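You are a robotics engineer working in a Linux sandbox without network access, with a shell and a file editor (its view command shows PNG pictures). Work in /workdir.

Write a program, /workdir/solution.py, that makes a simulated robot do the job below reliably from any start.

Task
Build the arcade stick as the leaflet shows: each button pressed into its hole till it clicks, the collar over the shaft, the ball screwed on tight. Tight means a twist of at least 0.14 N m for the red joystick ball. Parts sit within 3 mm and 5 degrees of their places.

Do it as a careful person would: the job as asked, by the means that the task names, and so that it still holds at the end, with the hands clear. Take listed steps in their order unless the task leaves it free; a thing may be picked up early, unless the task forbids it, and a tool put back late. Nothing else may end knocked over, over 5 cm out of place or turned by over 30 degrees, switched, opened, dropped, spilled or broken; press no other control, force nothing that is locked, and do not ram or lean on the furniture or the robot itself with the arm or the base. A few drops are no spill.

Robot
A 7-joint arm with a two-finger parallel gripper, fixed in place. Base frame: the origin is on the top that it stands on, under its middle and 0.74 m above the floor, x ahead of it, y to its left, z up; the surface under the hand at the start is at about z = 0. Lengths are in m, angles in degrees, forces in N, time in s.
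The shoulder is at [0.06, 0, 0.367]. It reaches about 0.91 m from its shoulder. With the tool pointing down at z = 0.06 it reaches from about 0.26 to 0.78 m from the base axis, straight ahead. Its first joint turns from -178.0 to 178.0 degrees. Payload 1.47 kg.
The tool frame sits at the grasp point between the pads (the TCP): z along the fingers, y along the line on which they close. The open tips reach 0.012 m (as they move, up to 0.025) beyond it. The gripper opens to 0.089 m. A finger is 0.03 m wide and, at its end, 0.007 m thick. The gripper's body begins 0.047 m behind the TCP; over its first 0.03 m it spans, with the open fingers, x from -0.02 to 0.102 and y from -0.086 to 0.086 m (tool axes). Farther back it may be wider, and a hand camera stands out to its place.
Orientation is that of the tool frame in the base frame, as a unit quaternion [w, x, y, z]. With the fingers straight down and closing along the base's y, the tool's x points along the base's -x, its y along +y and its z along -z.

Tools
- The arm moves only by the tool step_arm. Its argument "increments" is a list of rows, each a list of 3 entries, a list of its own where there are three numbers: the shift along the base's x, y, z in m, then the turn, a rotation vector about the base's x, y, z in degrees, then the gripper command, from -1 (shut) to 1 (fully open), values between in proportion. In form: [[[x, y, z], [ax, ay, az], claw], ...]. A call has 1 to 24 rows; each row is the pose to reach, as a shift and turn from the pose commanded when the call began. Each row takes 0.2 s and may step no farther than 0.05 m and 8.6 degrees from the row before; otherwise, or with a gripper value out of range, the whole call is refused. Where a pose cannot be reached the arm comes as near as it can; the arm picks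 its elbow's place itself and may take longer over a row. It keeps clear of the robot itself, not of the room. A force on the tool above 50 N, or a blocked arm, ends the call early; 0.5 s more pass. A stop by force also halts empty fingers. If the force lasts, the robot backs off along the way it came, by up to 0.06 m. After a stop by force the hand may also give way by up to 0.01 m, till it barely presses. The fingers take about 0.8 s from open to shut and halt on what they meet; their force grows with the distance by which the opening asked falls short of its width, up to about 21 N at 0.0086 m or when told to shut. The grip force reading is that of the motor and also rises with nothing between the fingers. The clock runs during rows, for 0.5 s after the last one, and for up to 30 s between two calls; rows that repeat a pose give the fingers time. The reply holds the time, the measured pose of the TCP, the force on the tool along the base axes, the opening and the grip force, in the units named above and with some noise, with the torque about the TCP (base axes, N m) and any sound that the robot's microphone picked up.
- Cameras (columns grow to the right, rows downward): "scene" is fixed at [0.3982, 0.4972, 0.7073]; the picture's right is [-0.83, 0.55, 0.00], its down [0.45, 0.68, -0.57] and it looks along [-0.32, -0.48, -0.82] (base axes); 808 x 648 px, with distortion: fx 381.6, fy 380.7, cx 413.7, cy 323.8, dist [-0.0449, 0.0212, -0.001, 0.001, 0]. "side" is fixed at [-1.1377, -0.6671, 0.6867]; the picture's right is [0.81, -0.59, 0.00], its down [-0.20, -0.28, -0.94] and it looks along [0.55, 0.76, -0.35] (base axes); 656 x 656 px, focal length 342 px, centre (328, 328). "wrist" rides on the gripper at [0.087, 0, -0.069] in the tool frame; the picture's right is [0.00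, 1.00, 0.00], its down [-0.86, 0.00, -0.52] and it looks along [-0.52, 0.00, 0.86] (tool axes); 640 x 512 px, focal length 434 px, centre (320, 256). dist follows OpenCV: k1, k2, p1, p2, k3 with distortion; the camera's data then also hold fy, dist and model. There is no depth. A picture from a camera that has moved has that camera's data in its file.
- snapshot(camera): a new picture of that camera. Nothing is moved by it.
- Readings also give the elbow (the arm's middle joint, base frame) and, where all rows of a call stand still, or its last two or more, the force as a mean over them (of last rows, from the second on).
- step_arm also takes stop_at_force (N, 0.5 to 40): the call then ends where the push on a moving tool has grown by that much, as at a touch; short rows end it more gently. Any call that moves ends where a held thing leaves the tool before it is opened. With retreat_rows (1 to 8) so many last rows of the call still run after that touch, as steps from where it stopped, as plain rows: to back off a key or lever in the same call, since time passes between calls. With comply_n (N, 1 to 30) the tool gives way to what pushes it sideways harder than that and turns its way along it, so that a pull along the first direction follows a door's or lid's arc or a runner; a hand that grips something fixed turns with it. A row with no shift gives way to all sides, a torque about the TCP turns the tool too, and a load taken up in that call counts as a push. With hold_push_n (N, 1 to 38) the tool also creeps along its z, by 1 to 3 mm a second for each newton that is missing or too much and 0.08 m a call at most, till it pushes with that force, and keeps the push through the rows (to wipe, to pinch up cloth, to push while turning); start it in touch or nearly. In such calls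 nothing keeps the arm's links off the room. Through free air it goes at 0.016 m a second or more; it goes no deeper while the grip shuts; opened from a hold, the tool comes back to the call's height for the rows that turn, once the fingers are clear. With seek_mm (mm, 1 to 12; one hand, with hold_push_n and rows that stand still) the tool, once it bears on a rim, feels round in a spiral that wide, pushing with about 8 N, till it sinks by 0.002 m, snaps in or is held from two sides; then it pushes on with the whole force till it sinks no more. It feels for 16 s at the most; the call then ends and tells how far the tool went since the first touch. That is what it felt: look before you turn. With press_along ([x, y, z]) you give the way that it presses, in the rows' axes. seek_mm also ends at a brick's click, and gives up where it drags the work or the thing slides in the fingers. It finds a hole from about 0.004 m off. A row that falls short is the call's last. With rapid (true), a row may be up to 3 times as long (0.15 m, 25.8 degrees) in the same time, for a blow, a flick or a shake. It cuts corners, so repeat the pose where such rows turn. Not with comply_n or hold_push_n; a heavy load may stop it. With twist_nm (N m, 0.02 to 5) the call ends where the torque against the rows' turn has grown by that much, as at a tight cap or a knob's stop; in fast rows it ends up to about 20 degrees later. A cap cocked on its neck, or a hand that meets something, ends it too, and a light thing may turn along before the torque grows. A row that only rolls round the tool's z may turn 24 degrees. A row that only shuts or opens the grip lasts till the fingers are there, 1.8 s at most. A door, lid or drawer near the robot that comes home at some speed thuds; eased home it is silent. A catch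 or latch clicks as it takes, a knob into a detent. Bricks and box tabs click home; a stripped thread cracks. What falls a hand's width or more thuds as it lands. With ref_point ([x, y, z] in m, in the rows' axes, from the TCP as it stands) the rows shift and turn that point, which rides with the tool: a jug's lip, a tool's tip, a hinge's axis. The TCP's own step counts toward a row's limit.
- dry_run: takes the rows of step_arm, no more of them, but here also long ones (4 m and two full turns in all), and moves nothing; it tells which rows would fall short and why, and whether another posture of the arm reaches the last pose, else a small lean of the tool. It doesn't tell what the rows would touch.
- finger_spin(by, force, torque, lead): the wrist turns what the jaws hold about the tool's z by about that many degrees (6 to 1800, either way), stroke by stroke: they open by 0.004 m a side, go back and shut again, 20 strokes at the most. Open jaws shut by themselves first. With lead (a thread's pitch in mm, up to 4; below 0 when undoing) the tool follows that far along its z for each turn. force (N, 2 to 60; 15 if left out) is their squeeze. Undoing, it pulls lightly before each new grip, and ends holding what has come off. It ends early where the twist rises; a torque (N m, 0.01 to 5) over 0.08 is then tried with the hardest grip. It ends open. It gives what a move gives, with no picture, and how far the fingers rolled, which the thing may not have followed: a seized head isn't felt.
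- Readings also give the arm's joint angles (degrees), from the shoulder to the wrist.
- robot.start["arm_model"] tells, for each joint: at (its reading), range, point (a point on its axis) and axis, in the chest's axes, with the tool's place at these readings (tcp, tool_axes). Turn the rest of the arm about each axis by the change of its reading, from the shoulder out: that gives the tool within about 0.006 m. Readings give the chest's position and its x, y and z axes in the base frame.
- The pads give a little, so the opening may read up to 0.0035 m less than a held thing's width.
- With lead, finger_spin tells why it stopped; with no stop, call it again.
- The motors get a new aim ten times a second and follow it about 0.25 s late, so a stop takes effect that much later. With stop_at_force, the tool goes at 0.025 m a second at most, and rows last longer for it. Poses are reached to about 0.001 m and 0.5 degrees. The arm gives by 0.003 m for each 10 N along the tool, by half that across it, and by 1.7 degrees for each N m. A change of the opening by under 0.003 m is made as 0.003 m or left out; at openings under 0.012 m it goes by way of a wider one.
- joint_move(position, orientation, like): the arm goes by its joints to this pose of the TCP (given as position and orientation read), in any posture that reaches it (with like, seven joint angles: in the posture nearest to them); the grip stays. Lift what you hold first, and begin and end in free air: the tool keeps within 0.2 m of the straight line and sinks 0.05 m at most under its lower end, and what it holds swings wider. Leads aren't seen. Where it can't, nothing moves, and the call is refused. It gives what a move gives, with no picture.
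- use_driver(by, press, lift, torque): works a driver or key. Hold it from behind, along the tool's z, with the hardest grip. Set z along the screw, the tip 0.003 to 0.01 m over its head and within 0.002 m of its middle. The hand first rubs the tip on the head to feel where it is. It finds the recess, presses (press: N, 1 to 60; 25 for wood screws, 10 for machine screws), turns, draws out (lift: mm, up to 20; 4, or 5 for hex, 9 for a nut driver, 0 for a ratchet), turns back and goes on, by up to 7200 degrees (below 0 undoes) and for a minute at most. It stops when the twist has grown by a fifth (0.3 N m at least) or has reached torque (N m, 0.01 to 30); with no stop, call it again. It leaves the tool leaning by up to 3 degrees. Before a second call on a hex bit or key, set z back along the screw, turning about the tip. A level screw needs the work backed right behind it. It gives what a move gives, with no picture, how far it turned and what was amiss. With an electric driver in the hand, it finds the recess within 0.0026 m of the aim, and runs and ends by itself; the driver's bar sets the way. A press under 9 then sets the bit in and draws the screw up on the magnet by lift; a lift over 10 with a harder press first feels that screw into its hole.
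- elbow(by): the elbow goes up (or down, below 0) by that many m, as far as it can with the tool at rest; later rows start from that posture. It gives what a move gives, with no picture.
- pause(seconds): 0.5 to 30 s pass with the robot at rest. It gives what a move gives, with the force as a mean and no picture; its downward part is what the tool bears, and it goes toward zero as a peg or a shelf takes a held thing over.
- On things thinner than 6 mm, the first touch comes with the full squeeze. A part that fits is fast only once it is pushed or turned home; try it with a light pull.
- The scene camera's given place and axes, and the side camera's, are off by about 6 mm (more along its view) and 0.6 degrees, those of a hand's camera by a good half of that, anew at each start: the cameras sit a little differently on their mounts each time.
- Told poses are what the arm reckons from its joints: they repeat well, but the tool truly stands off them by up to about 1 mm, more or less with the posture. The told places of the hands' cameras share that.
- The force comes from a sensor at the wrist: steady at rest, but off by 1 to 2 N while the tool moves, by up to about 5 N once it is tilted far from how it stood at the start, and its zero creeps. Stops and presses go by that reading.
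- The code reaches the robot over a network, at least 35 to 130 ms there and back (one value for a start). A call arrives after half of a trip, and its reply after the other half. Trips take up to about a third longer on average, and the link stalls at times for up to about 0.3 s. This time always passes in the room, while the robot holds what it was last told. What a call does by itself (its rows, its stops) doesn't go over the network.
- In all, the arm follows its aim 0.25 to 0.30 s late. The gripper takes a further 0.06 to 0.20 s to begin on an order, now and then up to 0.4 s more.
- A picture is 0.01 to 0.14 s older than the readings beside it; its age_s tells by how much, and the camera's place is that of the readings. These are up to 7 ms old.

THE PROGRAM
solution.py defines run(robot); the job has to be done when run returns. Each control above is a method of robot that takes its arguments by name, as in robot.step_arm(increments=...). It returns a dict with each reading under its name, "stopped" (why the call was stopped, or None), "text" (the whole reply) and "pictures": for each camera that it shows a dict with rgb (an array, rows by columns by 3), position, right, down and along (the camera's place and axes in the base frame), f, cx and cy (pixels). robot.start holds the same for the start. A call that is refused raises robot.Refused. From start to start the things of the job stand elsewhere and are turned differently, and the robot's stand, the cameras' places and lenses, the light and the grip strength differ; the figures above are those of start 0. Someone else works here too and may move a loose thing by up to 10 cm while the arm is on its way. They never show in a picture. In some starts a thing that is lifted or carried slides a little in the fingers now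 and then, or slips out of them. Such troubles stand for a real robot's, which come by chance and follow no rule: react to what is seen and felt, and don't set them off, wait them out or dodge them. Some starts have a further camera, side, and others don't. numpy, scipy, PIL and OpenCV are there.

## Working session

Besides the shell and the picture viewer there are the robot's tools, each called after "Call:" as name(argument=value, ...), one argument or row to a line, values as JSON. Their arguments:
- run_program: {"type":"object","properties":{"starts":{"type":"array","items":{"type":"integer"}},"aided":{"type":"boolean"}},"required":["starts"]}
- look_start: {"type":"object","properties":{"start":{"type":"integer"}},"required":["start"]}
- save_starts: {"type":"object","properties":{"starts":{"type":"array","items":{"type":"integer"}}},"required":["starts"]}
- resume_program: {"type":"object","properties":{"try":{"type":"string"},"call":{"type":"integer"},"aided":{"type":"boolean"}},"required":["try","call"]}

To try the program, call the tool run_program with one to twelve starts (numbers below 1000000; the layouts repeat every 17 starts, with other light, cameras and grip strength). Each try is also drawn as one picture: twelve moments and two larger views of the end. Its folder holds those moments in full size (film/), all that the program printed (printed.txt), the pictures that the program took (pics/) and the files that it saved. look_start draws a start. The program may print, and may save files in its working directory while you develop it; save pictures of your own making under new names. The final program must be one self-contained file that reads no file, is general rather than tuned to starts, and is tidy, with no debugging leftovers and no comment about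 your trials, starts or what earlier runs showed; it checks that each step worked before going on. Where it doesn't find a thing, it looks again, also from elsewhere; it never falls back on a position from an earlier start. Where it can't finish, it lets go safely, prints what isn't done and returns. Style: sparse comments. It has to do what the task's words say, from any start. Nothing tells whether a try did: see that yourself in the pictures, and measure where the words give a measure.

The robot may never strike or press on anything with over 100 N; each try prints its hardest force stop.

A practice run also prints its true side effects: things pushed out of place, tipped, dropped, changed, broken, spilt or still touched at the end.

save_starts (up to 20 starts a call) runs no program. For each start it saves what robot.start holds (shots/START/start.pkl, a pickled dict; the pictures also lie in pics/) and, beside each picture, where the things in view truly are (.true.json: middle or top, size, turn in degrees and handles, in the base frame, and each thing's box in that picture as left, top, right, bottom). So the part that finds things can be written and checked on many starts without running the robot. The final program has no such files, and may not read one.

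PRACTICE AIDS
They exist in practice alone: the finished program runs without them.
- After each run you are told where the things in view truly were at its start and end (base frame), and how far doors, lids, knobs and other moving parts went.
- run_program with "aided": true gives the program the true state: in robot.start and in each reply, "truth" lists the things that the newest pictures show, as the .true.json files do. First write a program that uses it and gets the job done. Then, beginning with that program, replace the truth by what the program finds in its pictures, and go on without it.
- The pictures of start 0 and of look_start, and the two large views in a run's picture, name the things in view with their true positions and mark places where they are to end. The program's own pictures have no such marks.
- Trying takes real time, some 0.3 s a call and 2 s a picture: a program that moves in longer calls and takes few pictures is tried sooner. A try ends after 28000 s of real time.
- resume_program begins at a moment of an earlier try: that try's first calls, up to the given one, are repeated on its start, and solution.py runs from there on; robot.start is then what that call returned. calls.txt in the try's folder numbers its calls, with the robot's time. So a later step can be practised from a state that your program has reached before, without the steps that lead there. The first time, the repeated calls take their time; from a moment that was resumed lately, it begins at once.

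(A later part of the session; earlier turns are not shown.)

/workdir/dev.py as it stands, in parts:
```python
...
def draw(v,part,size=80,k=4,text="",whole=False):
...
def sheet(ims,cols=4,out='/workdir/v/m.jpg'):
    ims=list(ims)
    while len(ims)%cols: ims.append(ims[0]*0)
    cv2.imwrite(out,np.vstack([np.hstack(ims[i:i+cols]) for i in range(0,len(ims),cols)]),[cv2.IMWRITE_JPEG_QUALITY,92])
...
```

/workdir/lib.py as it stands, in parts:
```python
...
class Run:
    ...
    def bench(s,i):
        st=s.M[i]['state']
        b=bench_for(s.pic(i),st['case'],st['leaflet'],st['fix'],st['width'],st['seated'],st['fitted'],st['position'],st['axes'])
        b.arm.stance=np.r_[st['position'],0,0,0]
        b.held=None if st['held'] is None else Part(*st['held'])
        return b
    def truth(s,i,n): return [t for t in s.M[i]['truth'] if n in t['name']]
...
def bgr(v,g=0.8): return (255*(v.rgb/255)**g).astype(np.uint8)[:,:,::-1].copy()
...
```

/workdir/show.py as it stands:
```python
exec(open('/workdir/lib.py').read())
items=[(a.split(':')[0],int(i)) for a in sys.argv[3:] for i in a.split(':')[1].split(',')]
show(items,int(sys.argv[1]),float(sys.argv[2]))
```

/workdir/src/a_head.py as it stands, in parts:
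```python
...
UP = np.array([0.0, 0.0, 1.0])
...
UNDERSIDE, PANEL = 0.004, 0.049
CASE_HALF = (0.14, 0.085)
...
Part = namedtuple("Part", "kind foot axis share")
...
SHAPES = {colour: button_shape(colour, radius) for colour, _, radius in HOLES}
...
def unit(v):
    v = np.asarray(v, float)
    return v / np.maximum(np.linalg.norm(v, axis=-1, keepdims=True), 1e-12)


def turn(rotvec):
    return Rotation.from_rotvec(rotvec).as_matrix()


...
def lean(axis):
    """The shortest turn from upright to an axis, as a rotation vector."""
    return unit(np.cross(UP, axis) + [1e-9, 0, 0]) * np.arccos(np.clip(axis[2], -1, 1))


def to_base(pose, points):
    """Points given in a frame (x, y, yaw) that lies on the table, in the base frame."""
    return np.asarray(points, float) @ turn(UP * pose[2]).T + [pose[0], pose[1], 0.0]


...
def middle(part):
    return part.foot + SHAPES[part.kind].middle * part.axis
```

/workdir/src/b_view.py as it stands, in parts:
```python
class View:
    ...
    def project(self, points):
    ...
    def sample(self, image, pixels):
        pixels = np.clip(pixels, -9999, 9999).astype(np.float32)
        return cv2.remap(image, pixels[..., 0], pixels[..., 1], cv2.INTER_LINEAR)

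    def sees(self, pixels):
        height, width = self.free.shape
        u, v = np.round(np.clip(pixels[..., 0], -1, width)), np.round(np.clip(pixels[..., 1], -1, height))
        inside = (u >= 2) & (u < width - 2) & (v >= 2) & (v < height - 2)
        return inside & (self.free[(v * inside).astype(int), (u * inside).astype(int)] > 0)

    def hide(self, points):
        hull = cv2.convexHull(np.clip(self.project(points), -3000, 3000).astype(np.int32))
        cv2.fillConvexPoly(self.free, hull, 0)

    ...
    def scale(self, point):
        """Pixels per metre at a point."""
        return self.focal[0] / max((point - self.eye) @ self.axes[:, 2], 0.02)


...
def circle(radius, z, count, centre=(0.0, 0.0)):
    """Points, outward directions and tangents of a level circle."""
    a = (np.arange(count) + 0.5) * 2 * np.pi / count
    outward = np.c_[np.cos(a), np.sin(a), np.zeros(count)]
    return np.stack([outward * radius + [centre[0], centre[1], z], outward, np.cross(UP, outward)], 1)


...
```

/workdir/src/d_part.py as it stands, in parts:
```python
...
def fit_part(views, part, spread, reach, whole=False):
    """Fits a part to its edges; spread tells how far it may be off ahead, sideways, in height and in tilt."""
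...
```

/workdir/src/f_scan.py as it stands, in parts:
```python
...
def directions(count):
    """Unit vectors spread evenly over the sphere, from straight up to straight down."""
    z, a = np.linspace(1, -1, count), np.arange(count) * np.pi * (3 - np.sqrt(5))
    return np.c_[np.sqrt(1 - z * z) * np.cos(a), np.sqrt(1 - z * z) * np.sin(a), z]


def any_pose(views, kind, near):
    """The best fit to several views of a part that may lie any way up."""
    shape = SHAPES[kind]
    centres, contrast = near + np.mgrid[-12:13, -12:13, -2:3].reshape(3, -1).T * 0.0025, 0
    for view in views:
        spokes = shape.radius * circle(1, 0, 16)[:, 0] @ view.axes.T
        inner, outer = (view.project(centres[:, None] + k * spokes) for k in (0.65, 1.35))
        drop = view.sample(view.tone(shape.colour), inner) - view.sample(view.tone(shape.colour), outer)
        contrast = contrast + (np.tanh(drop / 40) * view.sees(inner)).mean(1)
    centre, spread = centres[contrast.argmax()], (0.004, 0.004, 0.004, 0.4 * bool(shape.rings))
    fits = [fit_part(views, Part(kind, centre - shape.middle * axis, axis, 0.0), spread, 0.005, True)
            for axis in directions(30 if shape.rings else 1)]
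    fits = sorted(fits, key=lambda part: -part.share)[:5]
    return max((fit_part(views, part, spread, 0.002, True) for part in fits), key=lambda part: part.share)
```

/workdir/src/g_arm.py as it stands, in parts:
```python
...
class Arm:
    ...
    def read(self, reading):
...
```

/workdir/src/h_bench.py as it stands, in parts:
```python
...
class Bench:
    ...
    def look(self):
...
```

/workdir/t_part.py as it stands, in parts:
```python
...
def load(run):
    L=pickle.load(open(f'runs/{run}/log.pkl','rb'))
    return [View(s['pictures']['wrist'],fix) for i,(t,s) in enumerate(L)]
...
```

```bash
cd /workdir && cat dev.py && cat > t_balls.py <<'EOF'
exec(open('lib.py').read())
ims=[]
for name in sys.argv[1:]:
    R=Run(name); last=None
    for i,m in enumerate(R.M):
        if m['cam']!='wrist' or not m['truth'] or m['state'] is None or m['state']['case'] is None: continue
        T=R.truth(i,'ball')
        if not T or T[0]['tilt']<60: continue
        t=T[0]; key=(t['tilt'],tuple(np.round(m['pic']['position'],2)))
        if key==last: continue
        last=key
        v=R.bench(i).look(); c=np.array(t['centre']); px=v.project(c); s=v.scale(c)*0.024
        if not v.sees(px): continue
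        M=np.array([[80/s,0,80-px[0]*80/s],[0,80/s,80-px[1]*80/s]])
        im=cv2.warpAffine(bgr(v),M,(160,160))
        cv2.putText(im,f'{name[9:]} #{i} {t["tilt"]}',(2,12),0,0.4,(0,255,255),1); ims.append(im)
print(len(ims)); sheet(ims[:60],10)
EOF
python3 t_balls.py 012_start12 013_start7 014_start2 014_start4 014_start9 014_start11 014_start15 014_start12; python3 -c "
exec(open('lib.py').read())
R=Run('012_start12'); print(R.truth(56,'ball'))"
```

```text
import glob,pickle,json,time,sys
for f in sorted(glob.glob('/workdir/src/[a-y]_*.py')): exec(compile(open(f).read(),f,'exec'))
np.set_printoptions(precision=2,suppress=True,linewidth=170)
def draw(v,part,size=80,k=4,text="",whole=False):
    shape=SHAPES[part.kind]; axes=turn(lean(part.axis))
    size=int(0.027*v.scale(middle(part))); k=480/(2*size)
    u0=v.project(middle(part))-size
    im=cv2.warpAffine((255*(v.rgb/255)**0.6).astype(np.uint8)[:,:,::-1].copy(),np.array([[k,0,-k*u0[0]],[0,k,-k*u0[1]]],float),(480,480),flags=cv2.INTER_CUBIC)
    pts,n,m=part_edges(v,shape,part.foot,axes,whole)
    px=v.project(part.foot+pts@axes.T); ok=v.sees(px)
    for p,o in zip((px-u0)*k,ok): cv2.circle(im,tuple(int(round(a)) for a in p),2,(255,0,255) if o else (0,255,255),-1)
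    cv2.putText(im,text,(4,16),0,0.55,(0,255,255),2)
    return im
def sheet(ims,cols=4,out='/workdir/v/m.jpg'):
    ims=list(ims)
    while len(ims)%cols: ims.append(ims[0]*0)
    cv2.imwrite(out,np.vstack([np.hstack(ims[i:i+cols]) for i in range(0,len(ims),cols)]),[cv2.IMWRITE_JPEG_QUALITY,92])
def truth_of(k):
    T={}
    for f in sorted(glob.glob(f'/workdir/shots/{k}/pics/*.true.json')):
        for t in json.load(open(f))['things']: T[(t['name'],tuple(t['centre']))]=t
    return list(T.values())
def named(T,n): return [t for t in T if n in t['name']]
def leaf_truth(T):
    t=named(T,'leaflet')[0]; y=np.radians(t['yaw']); return np.r_[to_base([*t['centre'][:2],y],[0,-0.0965,0])[:2],y]
class _Pic:
    def __init__(s,pic): s.pic=pic
    def snapshot(s,camera): return {'pictures':{camera:s.pic}}
def bench_for(pic,case,leaflet,fix,width=0.089,seated=(),fitted=(),position=None,axes=None):
    import types
    b=Builder.__new__(Builder); v=View(pic)
    R=v.told_axes@np.array([[0,-0.856,-0.517],[1,0,0],[0,-0.517,0.856]]).T if axes is None else axes
    b.robot=_Pic(pic); b.arm=types.SimpleNamespace(width=width,axes=R,position=v.told-R@[0.087,0,-0.069] if position is None else position)
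    b.fix=fix; b.case=case; b.leaflet=leaflet; b.seated=list(seated); b.fitted=list(fitted); b.parts=[]; b.hints=[]; b.tidy=[]; b.held=None
    return b
150
[{'name': 'red joystick ball', 'centre': [0.556, 0.045, 0.021], 'size': [0.035, 0.035, 0.034], 'yaw': 20.0, 'tilt': 146, 'foot_top_z': [-0.005, 0.047]}]
```

View /workdir/v/m.jpg

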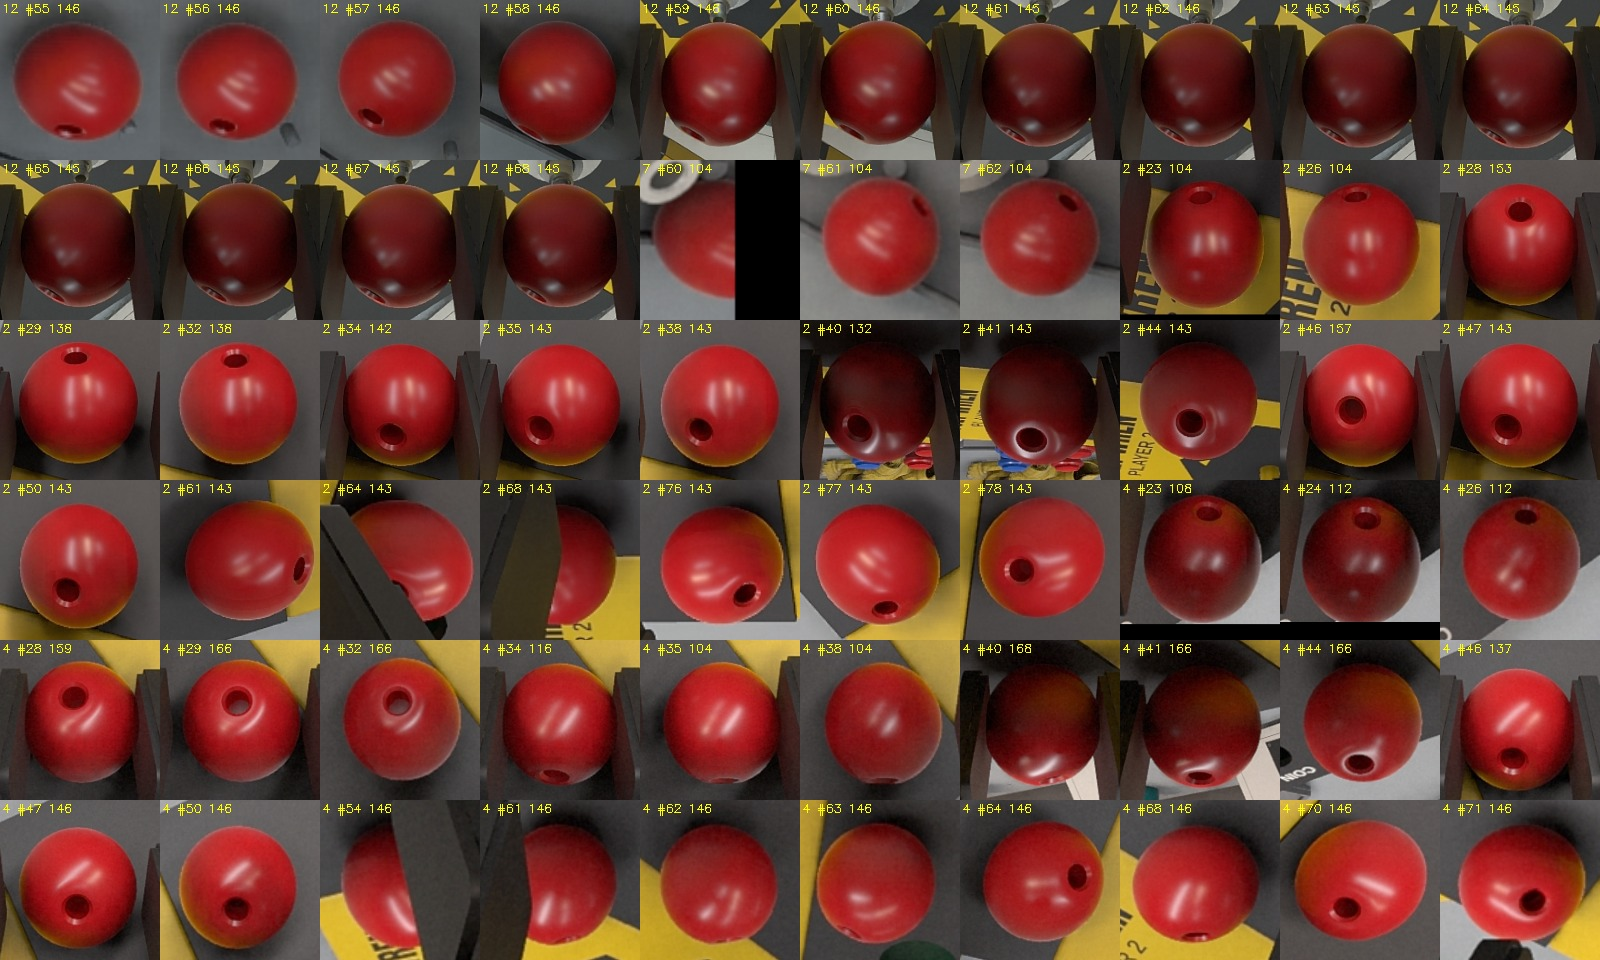

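```bash
cd /workdir && cat > t_hole.py <<'EOF'
exec(open('lib.py').read())
def ball_hole(views, centre):
    """The direction of the darkest round spot on the ball, and its contrast."""
    ways = directions(3000)
    rings = np.einsum("nij,kj->nki", turn(np.array([lean(way) for way in ways])), circle(1, 0, 12)[:, 0])
    contrast = np.zeros(len(ways))
    for view in views:
        red = cv2.GaussianBlur(view.rgb[..., 0], (0, 0), 0.7)
        inner, outer = (view.project(centre + 0.0168 * ways[:, None] + r * rings) for r in (0.0017, 0.0052))
        dark, bright = view.sample(red, inner).mean(1), np.percentile(view.sample(red, outer), 15, axis=1)
        facing = (unit(view.eye - centre - 0.0168 * ways) * ways).sum(1) > 0.3
        contrast = np.maximum(contrast, (bright - dark) / (bright + 20) * (facing & view.sees(outer).all(1)))
    return ways[contrast.argmax()], contrast.max()
res=[]; ims=[]
for name in sys.argv[1:]:
    R=Run(name); last=None
    for i,m in enumerate(R.M):
        if m['cam']!='wrist' or not m['truth'] or m['state'] is None or m['state']['case'] is None or m['state']['held'] is not None: continue
        T=R.truth(i,'ball')
        if not T: continue
        t=T[0]; key=(t['tilt'],tuple(np.round(m['pic']['position'],2)))
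        if key==last: continue
        last=key
        v=R.bench(i).look(); c=np.array(t['centre']); px=v.project(c); s=v.scale(c)*0.024
        if not v.sees(px) or v.scale(c)<1800: continue
        p=fit_part([v],Part('ball',c-0.0165*UP,UP,0),(0.002,0.002,0.0003,0),0.002,True)
        if p.share<0.6: continue
        t0=time.time(); d,k=ball_hole([v],middle(p)); dt=time.time()-t0
        got=np.degrees(np.arccos(-d[2]))
        res.append((t['tilt'],got,k))
        ok=abs(got-t['tilt'])<10
        if (not ok and k>0.1) or (ok and k<0.25):
            M=np.array([[80/s,0,80-px[0]*80/s],[0,80/s,80-px[1]*80/s]])
            im=cv2.warpAffine(bgr(v),M,(160,160)); q=M@np.r_[v.project(middle(p)+0.0168*d),1]
            cv2.circle(im,(int(q[0]),int(q[1])),14,(0,255,0),1)
            cv2.putText(im,f'{name[9:]} #{i} {t["tilt"]} {got:.0f} {k:.2f}',(2,12),0,0.4,(0,255,255),1); ims.append(im)
res=np.array(res); ok=abs(res[:,0]-res[:,1])<10
print(dt,len(res)); print('ok',np.sort(res[ok,2])); print('bad',np.sort(res[~ok,2])[-30:]); print('err',np.percentile(abs(res[ok,0]-res[ok,1]),[50,90]))
if ims: sheet(ims[:40],10)
EOF
python3 t_hole.py 012_start12 013_start7 014_start2 014_start4 014_start9 014_start11 014_start15 014_start12 012_start0 012_start13 012_start14 012_start16 012_start3 012_start5 012_start8
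```

```text
0.4911634922027588 229
ok [0.04 0.1  0.2  0.25 0.26 0.27 0.28 0.28 0.29 0.29 0.31 0.33 0.36 0.37 0.38 0.39 0.39 0.39 0.41 0.42 0.42 0.43 0.44 0.45 0.45 0.45 0.46 0.47 0.47 0.48 0.48 0.48 0.49
 0.49 0.49 0.5  0.5  0.5  0.5  0.5  0.5  0.51 0.51 0.51 0.51 0.51 0.52 0.52 0.52 0.52 0.53 0.53 0.55 0.55 0.55 0.57 0.57 0.57 0.57 0.58 0.59 0.6  0.6  0.6  0.61 0.61
 0.62 0.63 0.64 0.64 0.65 0.68 0.69 0.72 0.72 0.73 0.74]
bad [0.04 0.05 0.05 0.05 0.05 0.05 0.05 0.05 0.05 0.05 0.05 0.05 0.06 0.06 0.06 0.07 0.08 0.08 0.08 0.09 0.09 0.13 0.14 0.17 0.17 0.19 0.21 0.21 0.31 0.37]
err [4.4  6.56]
```

View /workdir/v/m.jpg

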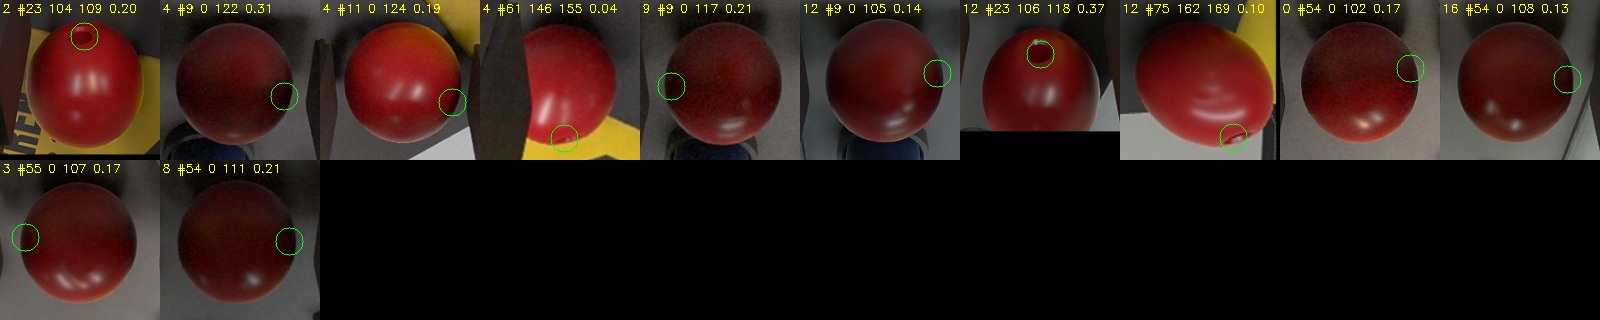

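```bash
cd /workdir && cat > t_hole2.py <<'EOF'
exec(open('lib.py').read())
import os
if not os.path.exists('hole.pkl'):
    D=[]
    for name in sys.argv[1:]:
        R=Run(name); last=None
        for i,m in enumerate(R.M):
            if m['cam']!='wrist' or not m['truth'] or m['state'] is None or m['state']['case'] is None or m['state']['held'] is not None: continue
            T=R.truth(i,'ball')
            if not T: continue
            t=T[0]; key=(t['tilt'],tuple(np.round(m['pic']['position'],2)))
            if key==last: continue
            last=key
            v=R.bench(i).look(); c=np.array(t['centre']); px=v.project(c)
            if not v.sees(px) or not 1800<v.scale(c)<3500: continue
            p=fit_part([v],Part('ball',c-0.0165*UP,UP,0),(0.002,0.002,0.0003,0),0.002,True)
            if p.share<0.6: continue
            v.rgb=v.rgb[...,:1].copy(); v.grey=None; v.tones={}
            D.append((t['tilt'],v,middle(p)))
    pickle.dump(D,open('hole.pkl','wb'))
D=pickle.load(open('hole.pkl','rb')); print(len(D))
ways = directions(3000)
first=unit(np.cross(ways,[1,0.01,0])); a=np.arange(12)*np.pi/6
rings=first[:,None]*np.cos(a)[:,None]+np.cross(ways,first)[:,None]*np.sin(a)[:,None]
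for deep,ri,ro,pc,face in [(0.0168,0.0017,0.0052,15,0.3),(0.0158,0.0017,0.0052,15,0.3),(0.015,0.0017,0.0052,15,0.3),(0.0158,0.0017,0.0052,0,0.3),(0.0158,0.0017,0.0052,0,0.4),(0.0158,0.002,0.0048,0,0.35),(0.0158,0.0015,0.0056,0,0.35)]:
    res=[]
    for tilt,view,centre in D:
        red = cv2.GaussianBlur(view.rgb[..., 0], (0, 0), 0.7)
        inner, outer = (view.project(centre + h * ways[:, None] + r * rings) for h,r in ((deep,ri), (0.0166,ro)))
        dark, bright = view.sample(red, inner).mean(1), np.percentile(view.sample(red, outer), pc, axis=1)
        facing = (unit(view.eye - centre - 0.0168 * ways) * ways).sum(1) > face
        c=(bright - dark) / (bright + 20) * (facing & view.sees(outer).all(1))
        res.append((tilt,np.degrees(np.arccos(-ways[c.argmax(),2])),c.max()))
    res=np.array(res); ok=abs(res[:,0]-res[:,1])<13
    print((deep,ri,ro,pc,face),'ok',ok.sum(),np.sort(res[ok,2])[:8],'bad',np.sort(res[~ok,2])[-4:],'err',np.percentile(abs(res[ok,0]-res[ok,1]),[50,90]))
EOF
python3 t_hole2.py 012_start12 013_start7 014_start2 014_start4 014_start9 014_start11 014_start15 014_start12 012_start0 012_start13 012_start14 012_start16 012_start3 012_start5 012_start8; python3 t_any.py v/m.jpg 014_start2 014_start15 | grep -v XXX
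```

```text
168
(0.0168, 0.0017, 0.0052, 15, 0.3) ok 62 [-0.    0.02  0.04  0.05  0.1   0.21  0.25  0.27] bad [0.06 0.06 0.07 0.07] err [4.42 7.22]
(0.0158, 0.0017, 0.0052, 15, 0.3) ok 59 [-0.    0.06  0.16  0.24  0.24  0.24  0.25  0.26] bad [0.05 0.06 0.06 0.06] err [1.94 3.9 ]
(0.015, 0.0017, 0.0052, 15, 0.3) ok 60 [-0.   -0.    0.01  0.05  0.08  0.13  0.14  0.17] bad [0.04 0.04 0.06 0.06] err [1.55 4.43]
(0.0158, 0.0017, 0.0052, 0, 0.3) ok 61 [-0.   -0.   -0.    0.04  0.13  0.19  0.22  0.22] bad [0.03 0.04 0.04 0.05] err [1.77 4.41]
(0.0158, 0.0017, 0.0052, 0, 0.4) ok 58 [-0.    0.05  0.07  0.13  0.19  0.22  0.22  0.23] bad [0.03 0.04 0.04 0.05] err [1.77 4.14]
(0.0158, 0.002, 0.0048, 0, 0.35) ok 61 [-0.   -0.   -0.   -0.    0.14  0.15  0.17  0.2 ] bad [0.02 0.02 0.03 0.05] err [1.56 4.42]
(0.0158, 0.0015, 0.0056, 0, 0.35) ok 61 [-0.   -0.   -0.    0.01  0.12  0.12  0.18  0.19] bad [0.04 0.06 0.06 0.06] err [2.35 6.29]
start2 55 white 3 tilt 0 got 0 share 0.96 err [ 1.03 -0.19  1.91] 5.6s 
start2 62 yellow 3 tilt 83 got 83 share 0.81 err [0.77 2.52 0.17] 5.5s 
start2 69 red 3 tilt 0 got 0 share 0.91 err [0.48 0.06 2.41] 6.1s 
start2 76 blue 3 tilt 0 got 1 share 0.94 err [1.05 1.13 2.4 ] 5.7s 
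start2 83 green 3 tilt 22 got 22 share 0.96 err [ 1.05 -0.57  1.6 ] 5.9s 
start2 90 collar 3 tilt 127 got 18 share 0.22 err [-22.63  44.53   7.32] 3.9s BAD
start15 55 white 3 tilt 180 got 179 share 0.83 err [-0.76 -0.59 -2.24] 4.4s 
start15 62 yellow 3 tilt 83 got 83 share 0.94 err [ 0.67  0.13 -0.1 ] 4.5s 
start15 69 red 3 tilt 83 got 83 share 0.91 err [-0.7   1.25 -0.01] 5.0s 
start15 76 blue 3 tilt 84 got 86 share 0.88 err [-1.76 -1.94 -0.55] 5.8s 
start15 83 green 3 tilt 83 got 96 share 0.69 err [-2.61 -3.33 -0.08] 5.7s BAD
start15 90 collar 3 tilt 0 got 40 share 0.72 err [5.08 1.6  0.37] 5.1s BAD
```

View /workdir/v/m.jpg

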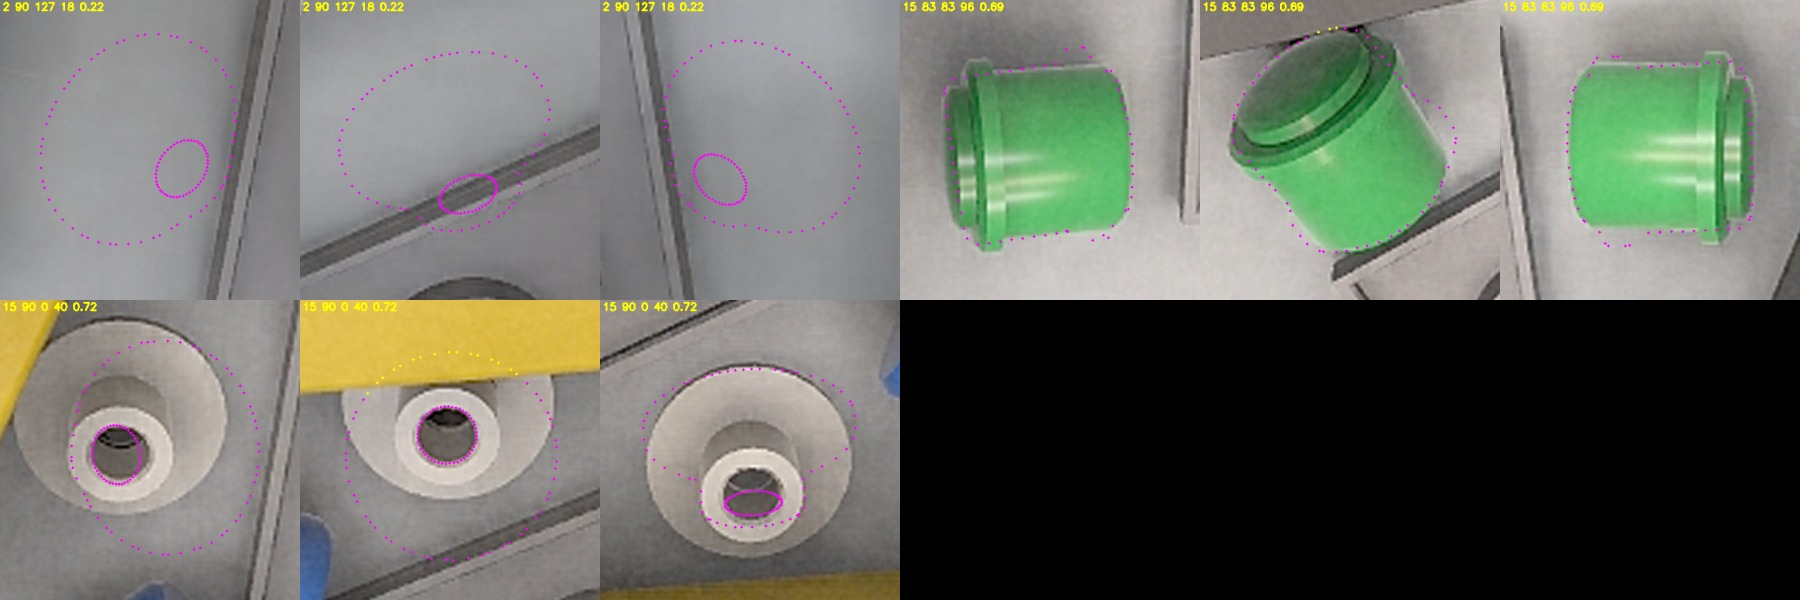

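```bash
cd /workdir && python3 show.py 3 0.8 014_start2:90,91,92
```

```text
(no output)
```

View /workdir/v/m.jpg

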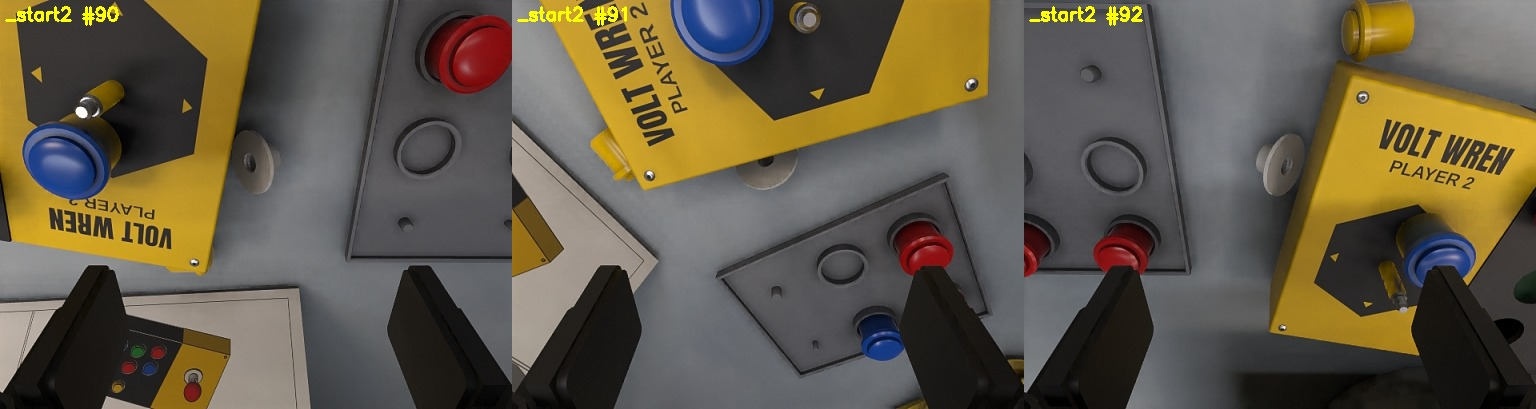

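```bash
cd /workdir && python3 - <<'EOF'
p='src/f_scan.py'; s=open(p).read()
i=s.index('def any_pose')
s=s[:i]+'''def posed(kind, centre, axis):
    return Part(kind, centre - SHAPES[kind].middle * axis, axis, 0.0)


def any_pose(views, kind, near):
    """The best fit to several views of a part that may lie any way up."""
    shape = SHAPES[kind]
    centres, contrast = near + np.mgrid[-10:11, -10:11, -2:3].reshape(3, -1).T * 0.0025, 0
    for view in views:
        spokes = shape.radius * circle(1, 0, 16)[:, 0] @ view.axes.T
        inner, outer = (view.project(centres[:, None] + k * spokes) for k in (0.6, 1.3))
        tone, colour = view.tone(shape.colour), view.sample(view.rgb, inner).mean(1, keepdims=True)
        like, unlike = (np.tanh(np.linalg.norm(view.sample(view.rgb, ring) - colour, axis=2) / 30) for ring in (inner, outer))
        brighter = np.tanh((view.sample(tone, inner) - view.sample(tone, outer)) / 40)
        contrast = contrast + ((brighter + unlike - like) * view.sees(inner)).mean(1)
    spread = (0.004, 0.004, 0.004, 0.4 * bool(shape.rings))
    fits = [posed(kind, centres[contrast.argmax()], axis) for axis in directions(30 if shape.rings else 1)]
    for distance in (0.005, 0.004, 0.002):
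        fits = sorted((fit_part(views, part, spread, distance, True) for part in fits), key=lambda part: -part.share)[:4]
        if shape.rings and distance > 0.002:
            fits += [posed(kind, middle(fits[0]), axis) for axis in (-fits[0].axis, fits[0].axis * [-1, -1, 1], UP, -UP)]
    return fits[0]


def ball_axis(views, centre):
    """The ball's axis by its hole, a dark round spot, if a view shows that."""
    ways = directions(3000)
    rings = circle(1, 0, 12)[:, 0] @ turn([lean(way) for way in ways]).transpose(0, 2, 1)
    contrast = np.zeros(len(ways))
    for view in views:
        red = cv2.GaussianBlur(view.rgb[..., 0], (0, 0), 0.7)
        inner, outer = (view.project(centre + h * ways[:, None] + r * rings) for h, r in ((0.0158, 0.0017), (0.0166, 0.0052)))
        dark, bright = view.sample(red, inner).mean(1), view.sample(red, outer).min(1)
        shown = view.sees(outer).all(1) & (ways @ unit(view.eye - centre) > 0.45)
        contrast = np.maximum(contrast, shown * (bright - dark) / (bright + 20))
    return -ways[contrast.argmax()] if contrast.max() > 0.12 else None
'''
open(p,'w').write(s)
EOF
nproc; for k in 2 4 9 11 15 12; do (OMP_NUM_THREADS=1 python3 t_any.py v/a$k.jpg 014_start$k > v/a$k.txt 2>&1 &) ; done; sleep 120; cat v/a{2,4,9,11,15,12}.txt
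```

```text
2
```

```bash
cd /workdir && sleep 60; cat v/a{2,4,9,11,15,12}.txt; pgrep -f t_any | wc -l
```

```text
start2 55 white 3 tilt 0 got 0 share 0.96 err [ 1.04 -0.18  1.91] 29.7s 
start2 62 yellow 3 tilt 83 got 83 share 0.81 err [0.75 2.53 0.2 ] 27.7s 
start2 69 red 3 tilt 0 got 0 share 0.92 err [0.47 0.08 2.38] 31.8s 
start2 76 blue 3 tilt 0 got 0 share 0.93 err [1.09 1.14 2.41] 29.6s 
start2 83 green 3 tilt 22 got 22 share 0.96 err [ 1.05 -0.56  1.59] 26.8s 
start2 90 collar 3 tilt 127 got 102 share 0.18 err [17.78 14.31 18.5 ] 25.7s BAD
start4 55 white 3 tilt 0 got 0 share 0.94 err [0.03 0.92 3.47] 30.2s 
start4 62 yellow 3 tilt 83 got 83 share 0.93 err [0.82 2.2  1.15] 27.6s 
start4 69 red 3 tilt 0 got 1 share 0.94 err [-0.36  1.3   3.36] 32.2s 
start4 76 blue 3 tilt 83 got 83 share 0.87 err [-1.89  1.9   1.13] 29.3s 
start4 83 green 3 tilt 84 got 80 share 0.78 err [-0.01 -0.85  0.25] 27.0s 
start4 90 collar 3 tilt 8 got 8 share 0.98 err [-0.23  0.54 -1.48] 28.8s 
start9 55 white 3 tilt 83 got 81 share 0.70 err [-8.56 -0.6  -1.02] 29.7s 
start9 62 yellow 3 tilt 83 got 80 share 0.87 err [-1.83  0.08  0.58] 28.6s 
start9 69 red 3 tilt 180 got 178 share 0.90 err [-0.78 -0.94 -2.04] 30.3s 
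start9 76 blue 3 tilt 150 got 152 share 0.75 err [-0.15 -1.58 -1.09] 29.3s 
start9 83 green 3 tilt 83 got 84 share 0.82 err [-1.77  0.3  -0.28] 25.6s 
start9 90 collar 3 tilt 17 got 18 share 0.95 err [-0.36 -0.29 -2.59] 29.5s 
start11 55 white 3 tilt 180 got 177 share 0.79 err [-0.25 -0.66 -0.25] 29.9s 
start11 62 yellow 3 tilt 83 got 82 share 0.89 err [-1.81 -2.14  0.71] 28.3s 
start11 69 red 3 tilt 0 got 0 share 0.94 err [-0.74 -0.45  2.82] 32.4s 
start11 76 blue 3 tilt 0 got 1 share 0.94 err [-1.18 -0.21  2.85] 28.1s 
start11 83 green 3 tilt 180 got 179 share 0.92 err [-0.63 -0.34 -0.93] 26.3s 
start11 90 collar 3 tilt 15 got 15 share 0.92 err [ 0.15 -0.53 -2.28] 29.5s 
start15 55 white 3 tilt 180 got 179 share 0.83 err [-0.83 -0.51 -2.13] 28.6s 
start15 62 yellow 3 tilt 83 got 83 share 0.93 err [ 0.67  0.13 -0.1 ] 28.1s 
start15 69 red 3 tilt 83 got 83 share 0.91 err [-0.7   1.25 -0.03] 31.2s 
start15 76 blue 3 tilt 84 got 86 share 0.88 err [-1.74 -1.94 -0.54] 28.1s 
start15 83 green 3 tilt 83 got 93 share 0.70 err [-3.22 -3.2  -0.02] 25.7s BAD
start15 90 collar 3 tilt 0 got 1 share 0.98 err [-0.48 -0.76 -2.87] 29.9s 
start12 55 white 3 tilt 83 got 83 share 0.91 err [-2.47 -2.26 -0.01] 29.4s 
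start12 62 yellow 3 tilt 83 got 86 share 0.89 err [-0.81 -2.58 -0.18] 27.6s 
start12 69 red 3 tilt 127 got 127 share 0.83 err [-2.09 -1.32 -1.01] 31.8s 
start12 76 blue 3 tilt 0 got 1 share 0.91 err [-0.26 -0.86  2.02] 29.7s 
start12 83 green 3 tilt 167 got 167 share 0.77 err [-0.91 -1.14 -2.82] 27.7s 
start12 90 collar 3 tilt 11 got 11 share 0.90 err [-1.09 -1.1  -2.32] 28.7s 
0
```

```bash
cd /workdir && cat > t_any2.py <<'EOF'
exec(open('lib.py').read())
ims=[]
for name,i,kind,nm in (('014_start15',83,'green','green snap'),('014_start9',55,'white','white snap'),('014_start2',90,'collar','collar')):
    R=Run(name); views=[R.bench(q).look() for q in range(i,i+3)]; b=R.bench(i)
    t=[t for q in range(i,i+3) for t in R.M[q]['truth'] if nm in t['name'] and t['tilt']>30][0]; c=np.array(t['centre'])
    for v in views: v.hide(to_base(b.case,[[x*CASE_HALF[0],y*CASE_HALF[1],PANEL] for x in(-1,1) for y in(-1,1)]))
    tau=np.radians(t['tilt']); fits=[]
    for a in np.arange(12)*np.pi/6:
        p=posed(kind,c,np.array([np.sin(tau)*np.cos(a),np.sin(tau)*np.sin(a),np.cos(tau)]))
        for d in (0.004,0.002): p=fit_part(views,p,(0.004,0.004,0.004,0.4),d,True)
        fits.append(p)
    print([round(p.share,2) for p in fits]); p=max(fits,key=lambda p:p.share); print(p,(middle(p)-c)*1000)
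    q=any_pose(views,kind,np.r_[c[:2],0.018]); print(q,(middle(q)-c)*1000)
    ims+=[cv2.resize(draw(v,z,whole=True,text=f'{z.share:.2f}'),(300,300),interpolation=cv2.INTER_AREA) for z in (p,q) for v in views]
sheet(ims,6)
EOF
python3 t_any2.py
```

```text
[0.46, 0.77, 0.81, 0.4, 0.42, 0.43, 0.38, 0.62, 0.75, 0.4, 0.44, 0.43]
Part(kind='green', foot=array([ 0.1 , -0.26,  0.01]), axis=array([0.71, 0.7 , 0.1 ]), share=0.8131313131313131) [0.56 0.59 0.32]
Part(kind='green', foot=array([ 0.12, -0.24,  0.02]), axis=array([-0.7 , -0.71, -0.05]), share=0.7183908045977011) [-3.31 -3.17  0.11]
[0.44, 0.44, 0.4, 0.45, 0.4, 0.4, 0.42, 0.4, 0.54, 0.53, 0.5, 0.46]
Part(kind='white', foot=array([ 0.31, -0.  ,  0.02]), axis=array([-0.13, -0.99,  0.08]), share=0.5414634146341464) [-1.49 -2.12 -0.31]
Part(kind='white', foot=array([ 0.3 , -0.  ,  0.01]), axis=array([-0.22, -0.97,  0.15]), share=0.6926829268292682) [-8.56 -0.6  -1.01]
[0.28, 0.37, 0.9, 0.91, 0.9, 0.56, 0.3, 0.33, 0.34, 0.37, 0.41, 0.44]
Part(kind='collar', foot=array([0.32, 0.15, 0.02]), axis=array([ 0.07,  0.79, -0.61]), share=0.9073359073359073) [ 0.68 -2.23  1.77]
Part(kind='collar', foot=array([0.34, 0.17, 0.05]), axis=array([ 0.3 ,  0.78, -0.55]), share=0.12654320987654322) [15.25 15.97 31.57]
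```

View /workdir/v/m.jpg

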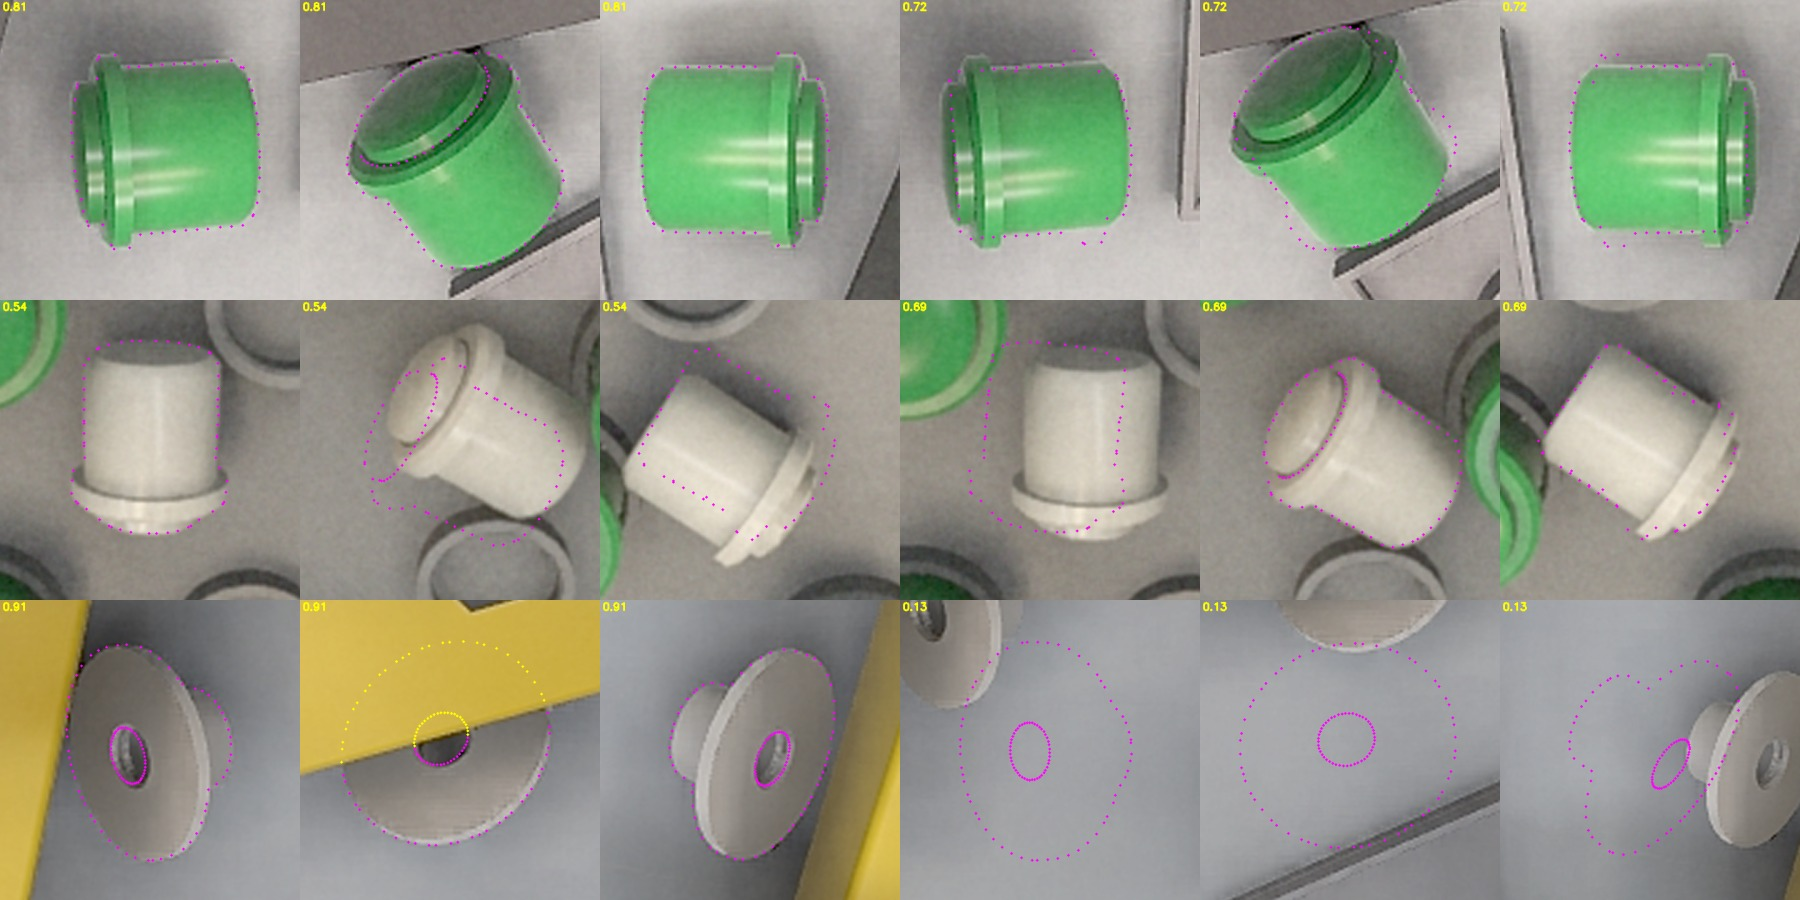

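```bash
cd /workdir && python3 - <<'EOF'
p='src/f_scan.py'; s=open(p).read()
i=s.index('def any_pose'); j=s.index('def ball_axis')
s=s[:i]+'''def any_pose(views, kind, near):
    """The best fit to several views of a part that may lie any way up."""
    shape = SHAPES[kind]
    centres, brighter, apart = near + np.mgrid[-10:11, -10:11, -2:3].reshape(3, -1).T * 0.0025, 0, 0
    for view in views:
        spokes = shape.radius * circle(1, 0, 16)[:, 0] @ view.axes.T
        inner, outer = (view.project(centres[:, None] + k * spokes) for k in (0.6, 1.3))
        tone, seen = view.tone(shape.colour), view.sees(inner)
        brighter = brighter + (np.tanh((view.sample(tone, inner) - view.sample(tone, outer)) / 40) * seen).mean(1)
        step = np.linalg.norm(view.sample(view.rgb, inner) - view.sample(view.rgb, outer), axis=2)
        apart = apart + np.percentile(np.minimum(step, 40) * seen, 25, axis=1)
    spread = (0.004, 0.004, 0.004, 0.4 * bool(shape.rings))
    fits = [posed(kind, centres[contrast.argmax()], axis) for contrast in (brighter, apart)
            for axis in directions(24 if shape.rings else 1)]
    for distance in (0.005, 0.003, 0.002):
        fits = sorted((fit_part(views, part, spread, distance, True) for part in fits), key=lambda part: -part.share)[:4]
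        best = fits[0]
        if shape.rings:
            fits += [posed(kind, middle(best) - 0.003 * best.axis, best.axis * [-1, -1, z]) for z in (-1, 1)]
            fits += [posed(kind, middle(best), axis) for axis in (UP, -UP)]
    return best


'''+s[j:]
open(p,'w').write(s)
EOF
(OMP_NUM_THREADS=1 python3 t_any.py v/a1.jpg 014_start2 014_start4 014_start9 > v/a1.txt 2>&1 &) ; OMP_NUM_THREADS=1 python3 t_any.py v/a2.jpg 014_start11 014_start15 014_start12 > v/a2.txt 2>&1; sleep 15; cat v/a1.txt v/a2.txt
```

```text
start2 55 white 3 tilt 0 got 0 share 0.96 err [ 1.04 -0.18  1.91] 11.5s 
start2 62 yellow 3 tilt 83 got 83 share 0.81 err [0.75 2.52 0.18] 10.4s 
start2 69 red 3 tilt 0 got 0 share 0.91 err [0.48 0.07 2.4 ] 14.4s 
start2 76 blue 3 tilt 0 got 0 share 0.93 err [1.08 1.14 2.4 ] 14.9s 
start2 83 green 3 tilt 22 got 22 share 0.96 err [ 1.05 -0.58  1.58] 11.3s 
start2 90 collar 3 tilt 127 got 128 share 0.90 err [ 0.66 -2.23  1.75] 10.4s 
start4 55 white 3 tilt 0 got 0 share 0.95 err [0.04 0.92 3.52] 14.8s 
start4 62 yellow 3 tilt 83 got 83 share 0.93 err [0.82 2.2  1.15] 12.5s 
start4 69 red 3 tilt 0 got 1 share 0.95 err [-0.33  1.31  3.41] 13.6s 
start4 76 blue 3 tilt 83 got 83 share 0.87 err [-1.89  1.91  1.12] 16.6s 
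start4 83 green 3 tilt 84 got 82 share 0.84 err [ 0.87 -1.47  1.25] 17.3s 
start4 90 collar 3 tilt 8 got 8 share 0.98 err [-0.24  0.54 -1.5 ] 15.7s 
start9 55 white 3 tilt 83 got 81 share 0.68 err [-8.57 -0.62 -0.96] 10.4s 
start9 62 yellow 3 tilt 83 got 80 share 0.86 err [-1.83  0.09  0.59] 11.5s 
start9 69 red 3 tilt 180 got 178 share 0.91 err [-0.83 -0.98 -2.05] 8.6s 
start9 76 blue 3 tilt 150 got 152 share 0.77 err [-0.09 -1.57 -1.07] 9.5s 
start9 83 green 3 tilt 83 got 84 share 0.84 err [-1.75  0.33 -0.22] 12.2s 
start9 90 collar 3 tilt 17 got 18 share 0.95 err [-0.36 -0.31 -2.58] 11.3s 
start11 55 white 3 tilt 180 got 177 share 0.79 err [-0.25 -0.63 -0.36] 10.8s 
start11 62 yellow 3 tilt 83 got 82 share 0.91 err [-1.79 -2.13  0.72] 13.2s 
start11 69 red 3 tilt 0 got 0 share 0.95 err [-0.75 -0.45  2.83] 11.3s 
start11 76 blue 3 tilt 0 got 1 share 0.94 err [-1.18 -0.21  2.85] 13.0s 
start11 83 green 3 tilt 180 got 179 share 0.92 err [-0.61 -0.32 -0.87] 11.1s 
start11 90 collar 3 tilt 15 got 14 share 0.93 err [ 0.18 -0.56 -2.31] 14.8s 
start15 55 white 3 tilt 180 got 179 share 0.84 err [-0.8  -0.54 -2.19] 14.3s 
start15 62 yellow 3 tilt 83 got 83 share 0.92 err [ 0.67  0.12 -0.1 ] 12.7s 
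start15 69 red 3 tilt 83 got 83 share 0.90 err [-0.69  1.25 -0.04] 9.6s 
start15 76 blue 3 tilt 84 got 86 share 0.88 err [-1.75 -1.95 -0.57] 11.8s 
start15 83 green 3 tilt 83 got 84 share 0.85 err [0.52 0.6  0.38] 17.6s 
start15 90 collar 3 tilt 0 got 1 share 0.98 err [-0.48 -0.76 -2.88] 15.6s 
start12 55 white 3 tilt 83 got 83 share 0.91 err [-2.46 -2.26 -0.04] 12.9s 
start12 62 yellow 3 tilt 83 got 81 share 0.89 err [-0.85 -2.57 -0.  ] 13.3s 
start12 69 red 3 tilt 127 got 127 share 0.83 err [-2.1  -1.31 -0.96] 14.9s 
start12 76 blue 3 tilt 0 got 1 share 0.90 err [-0.26 -0.86  2.02] 9.8s 
start12 83 green 3 tilt 167 got 167 share 0.78 err [-0.81 -1.22 -2.85] 9.7s 
start12 90 collar 3 tilt 11 got 11 share 0.90 err [-1.1  -1.1  -2.32] 11.3s 
```

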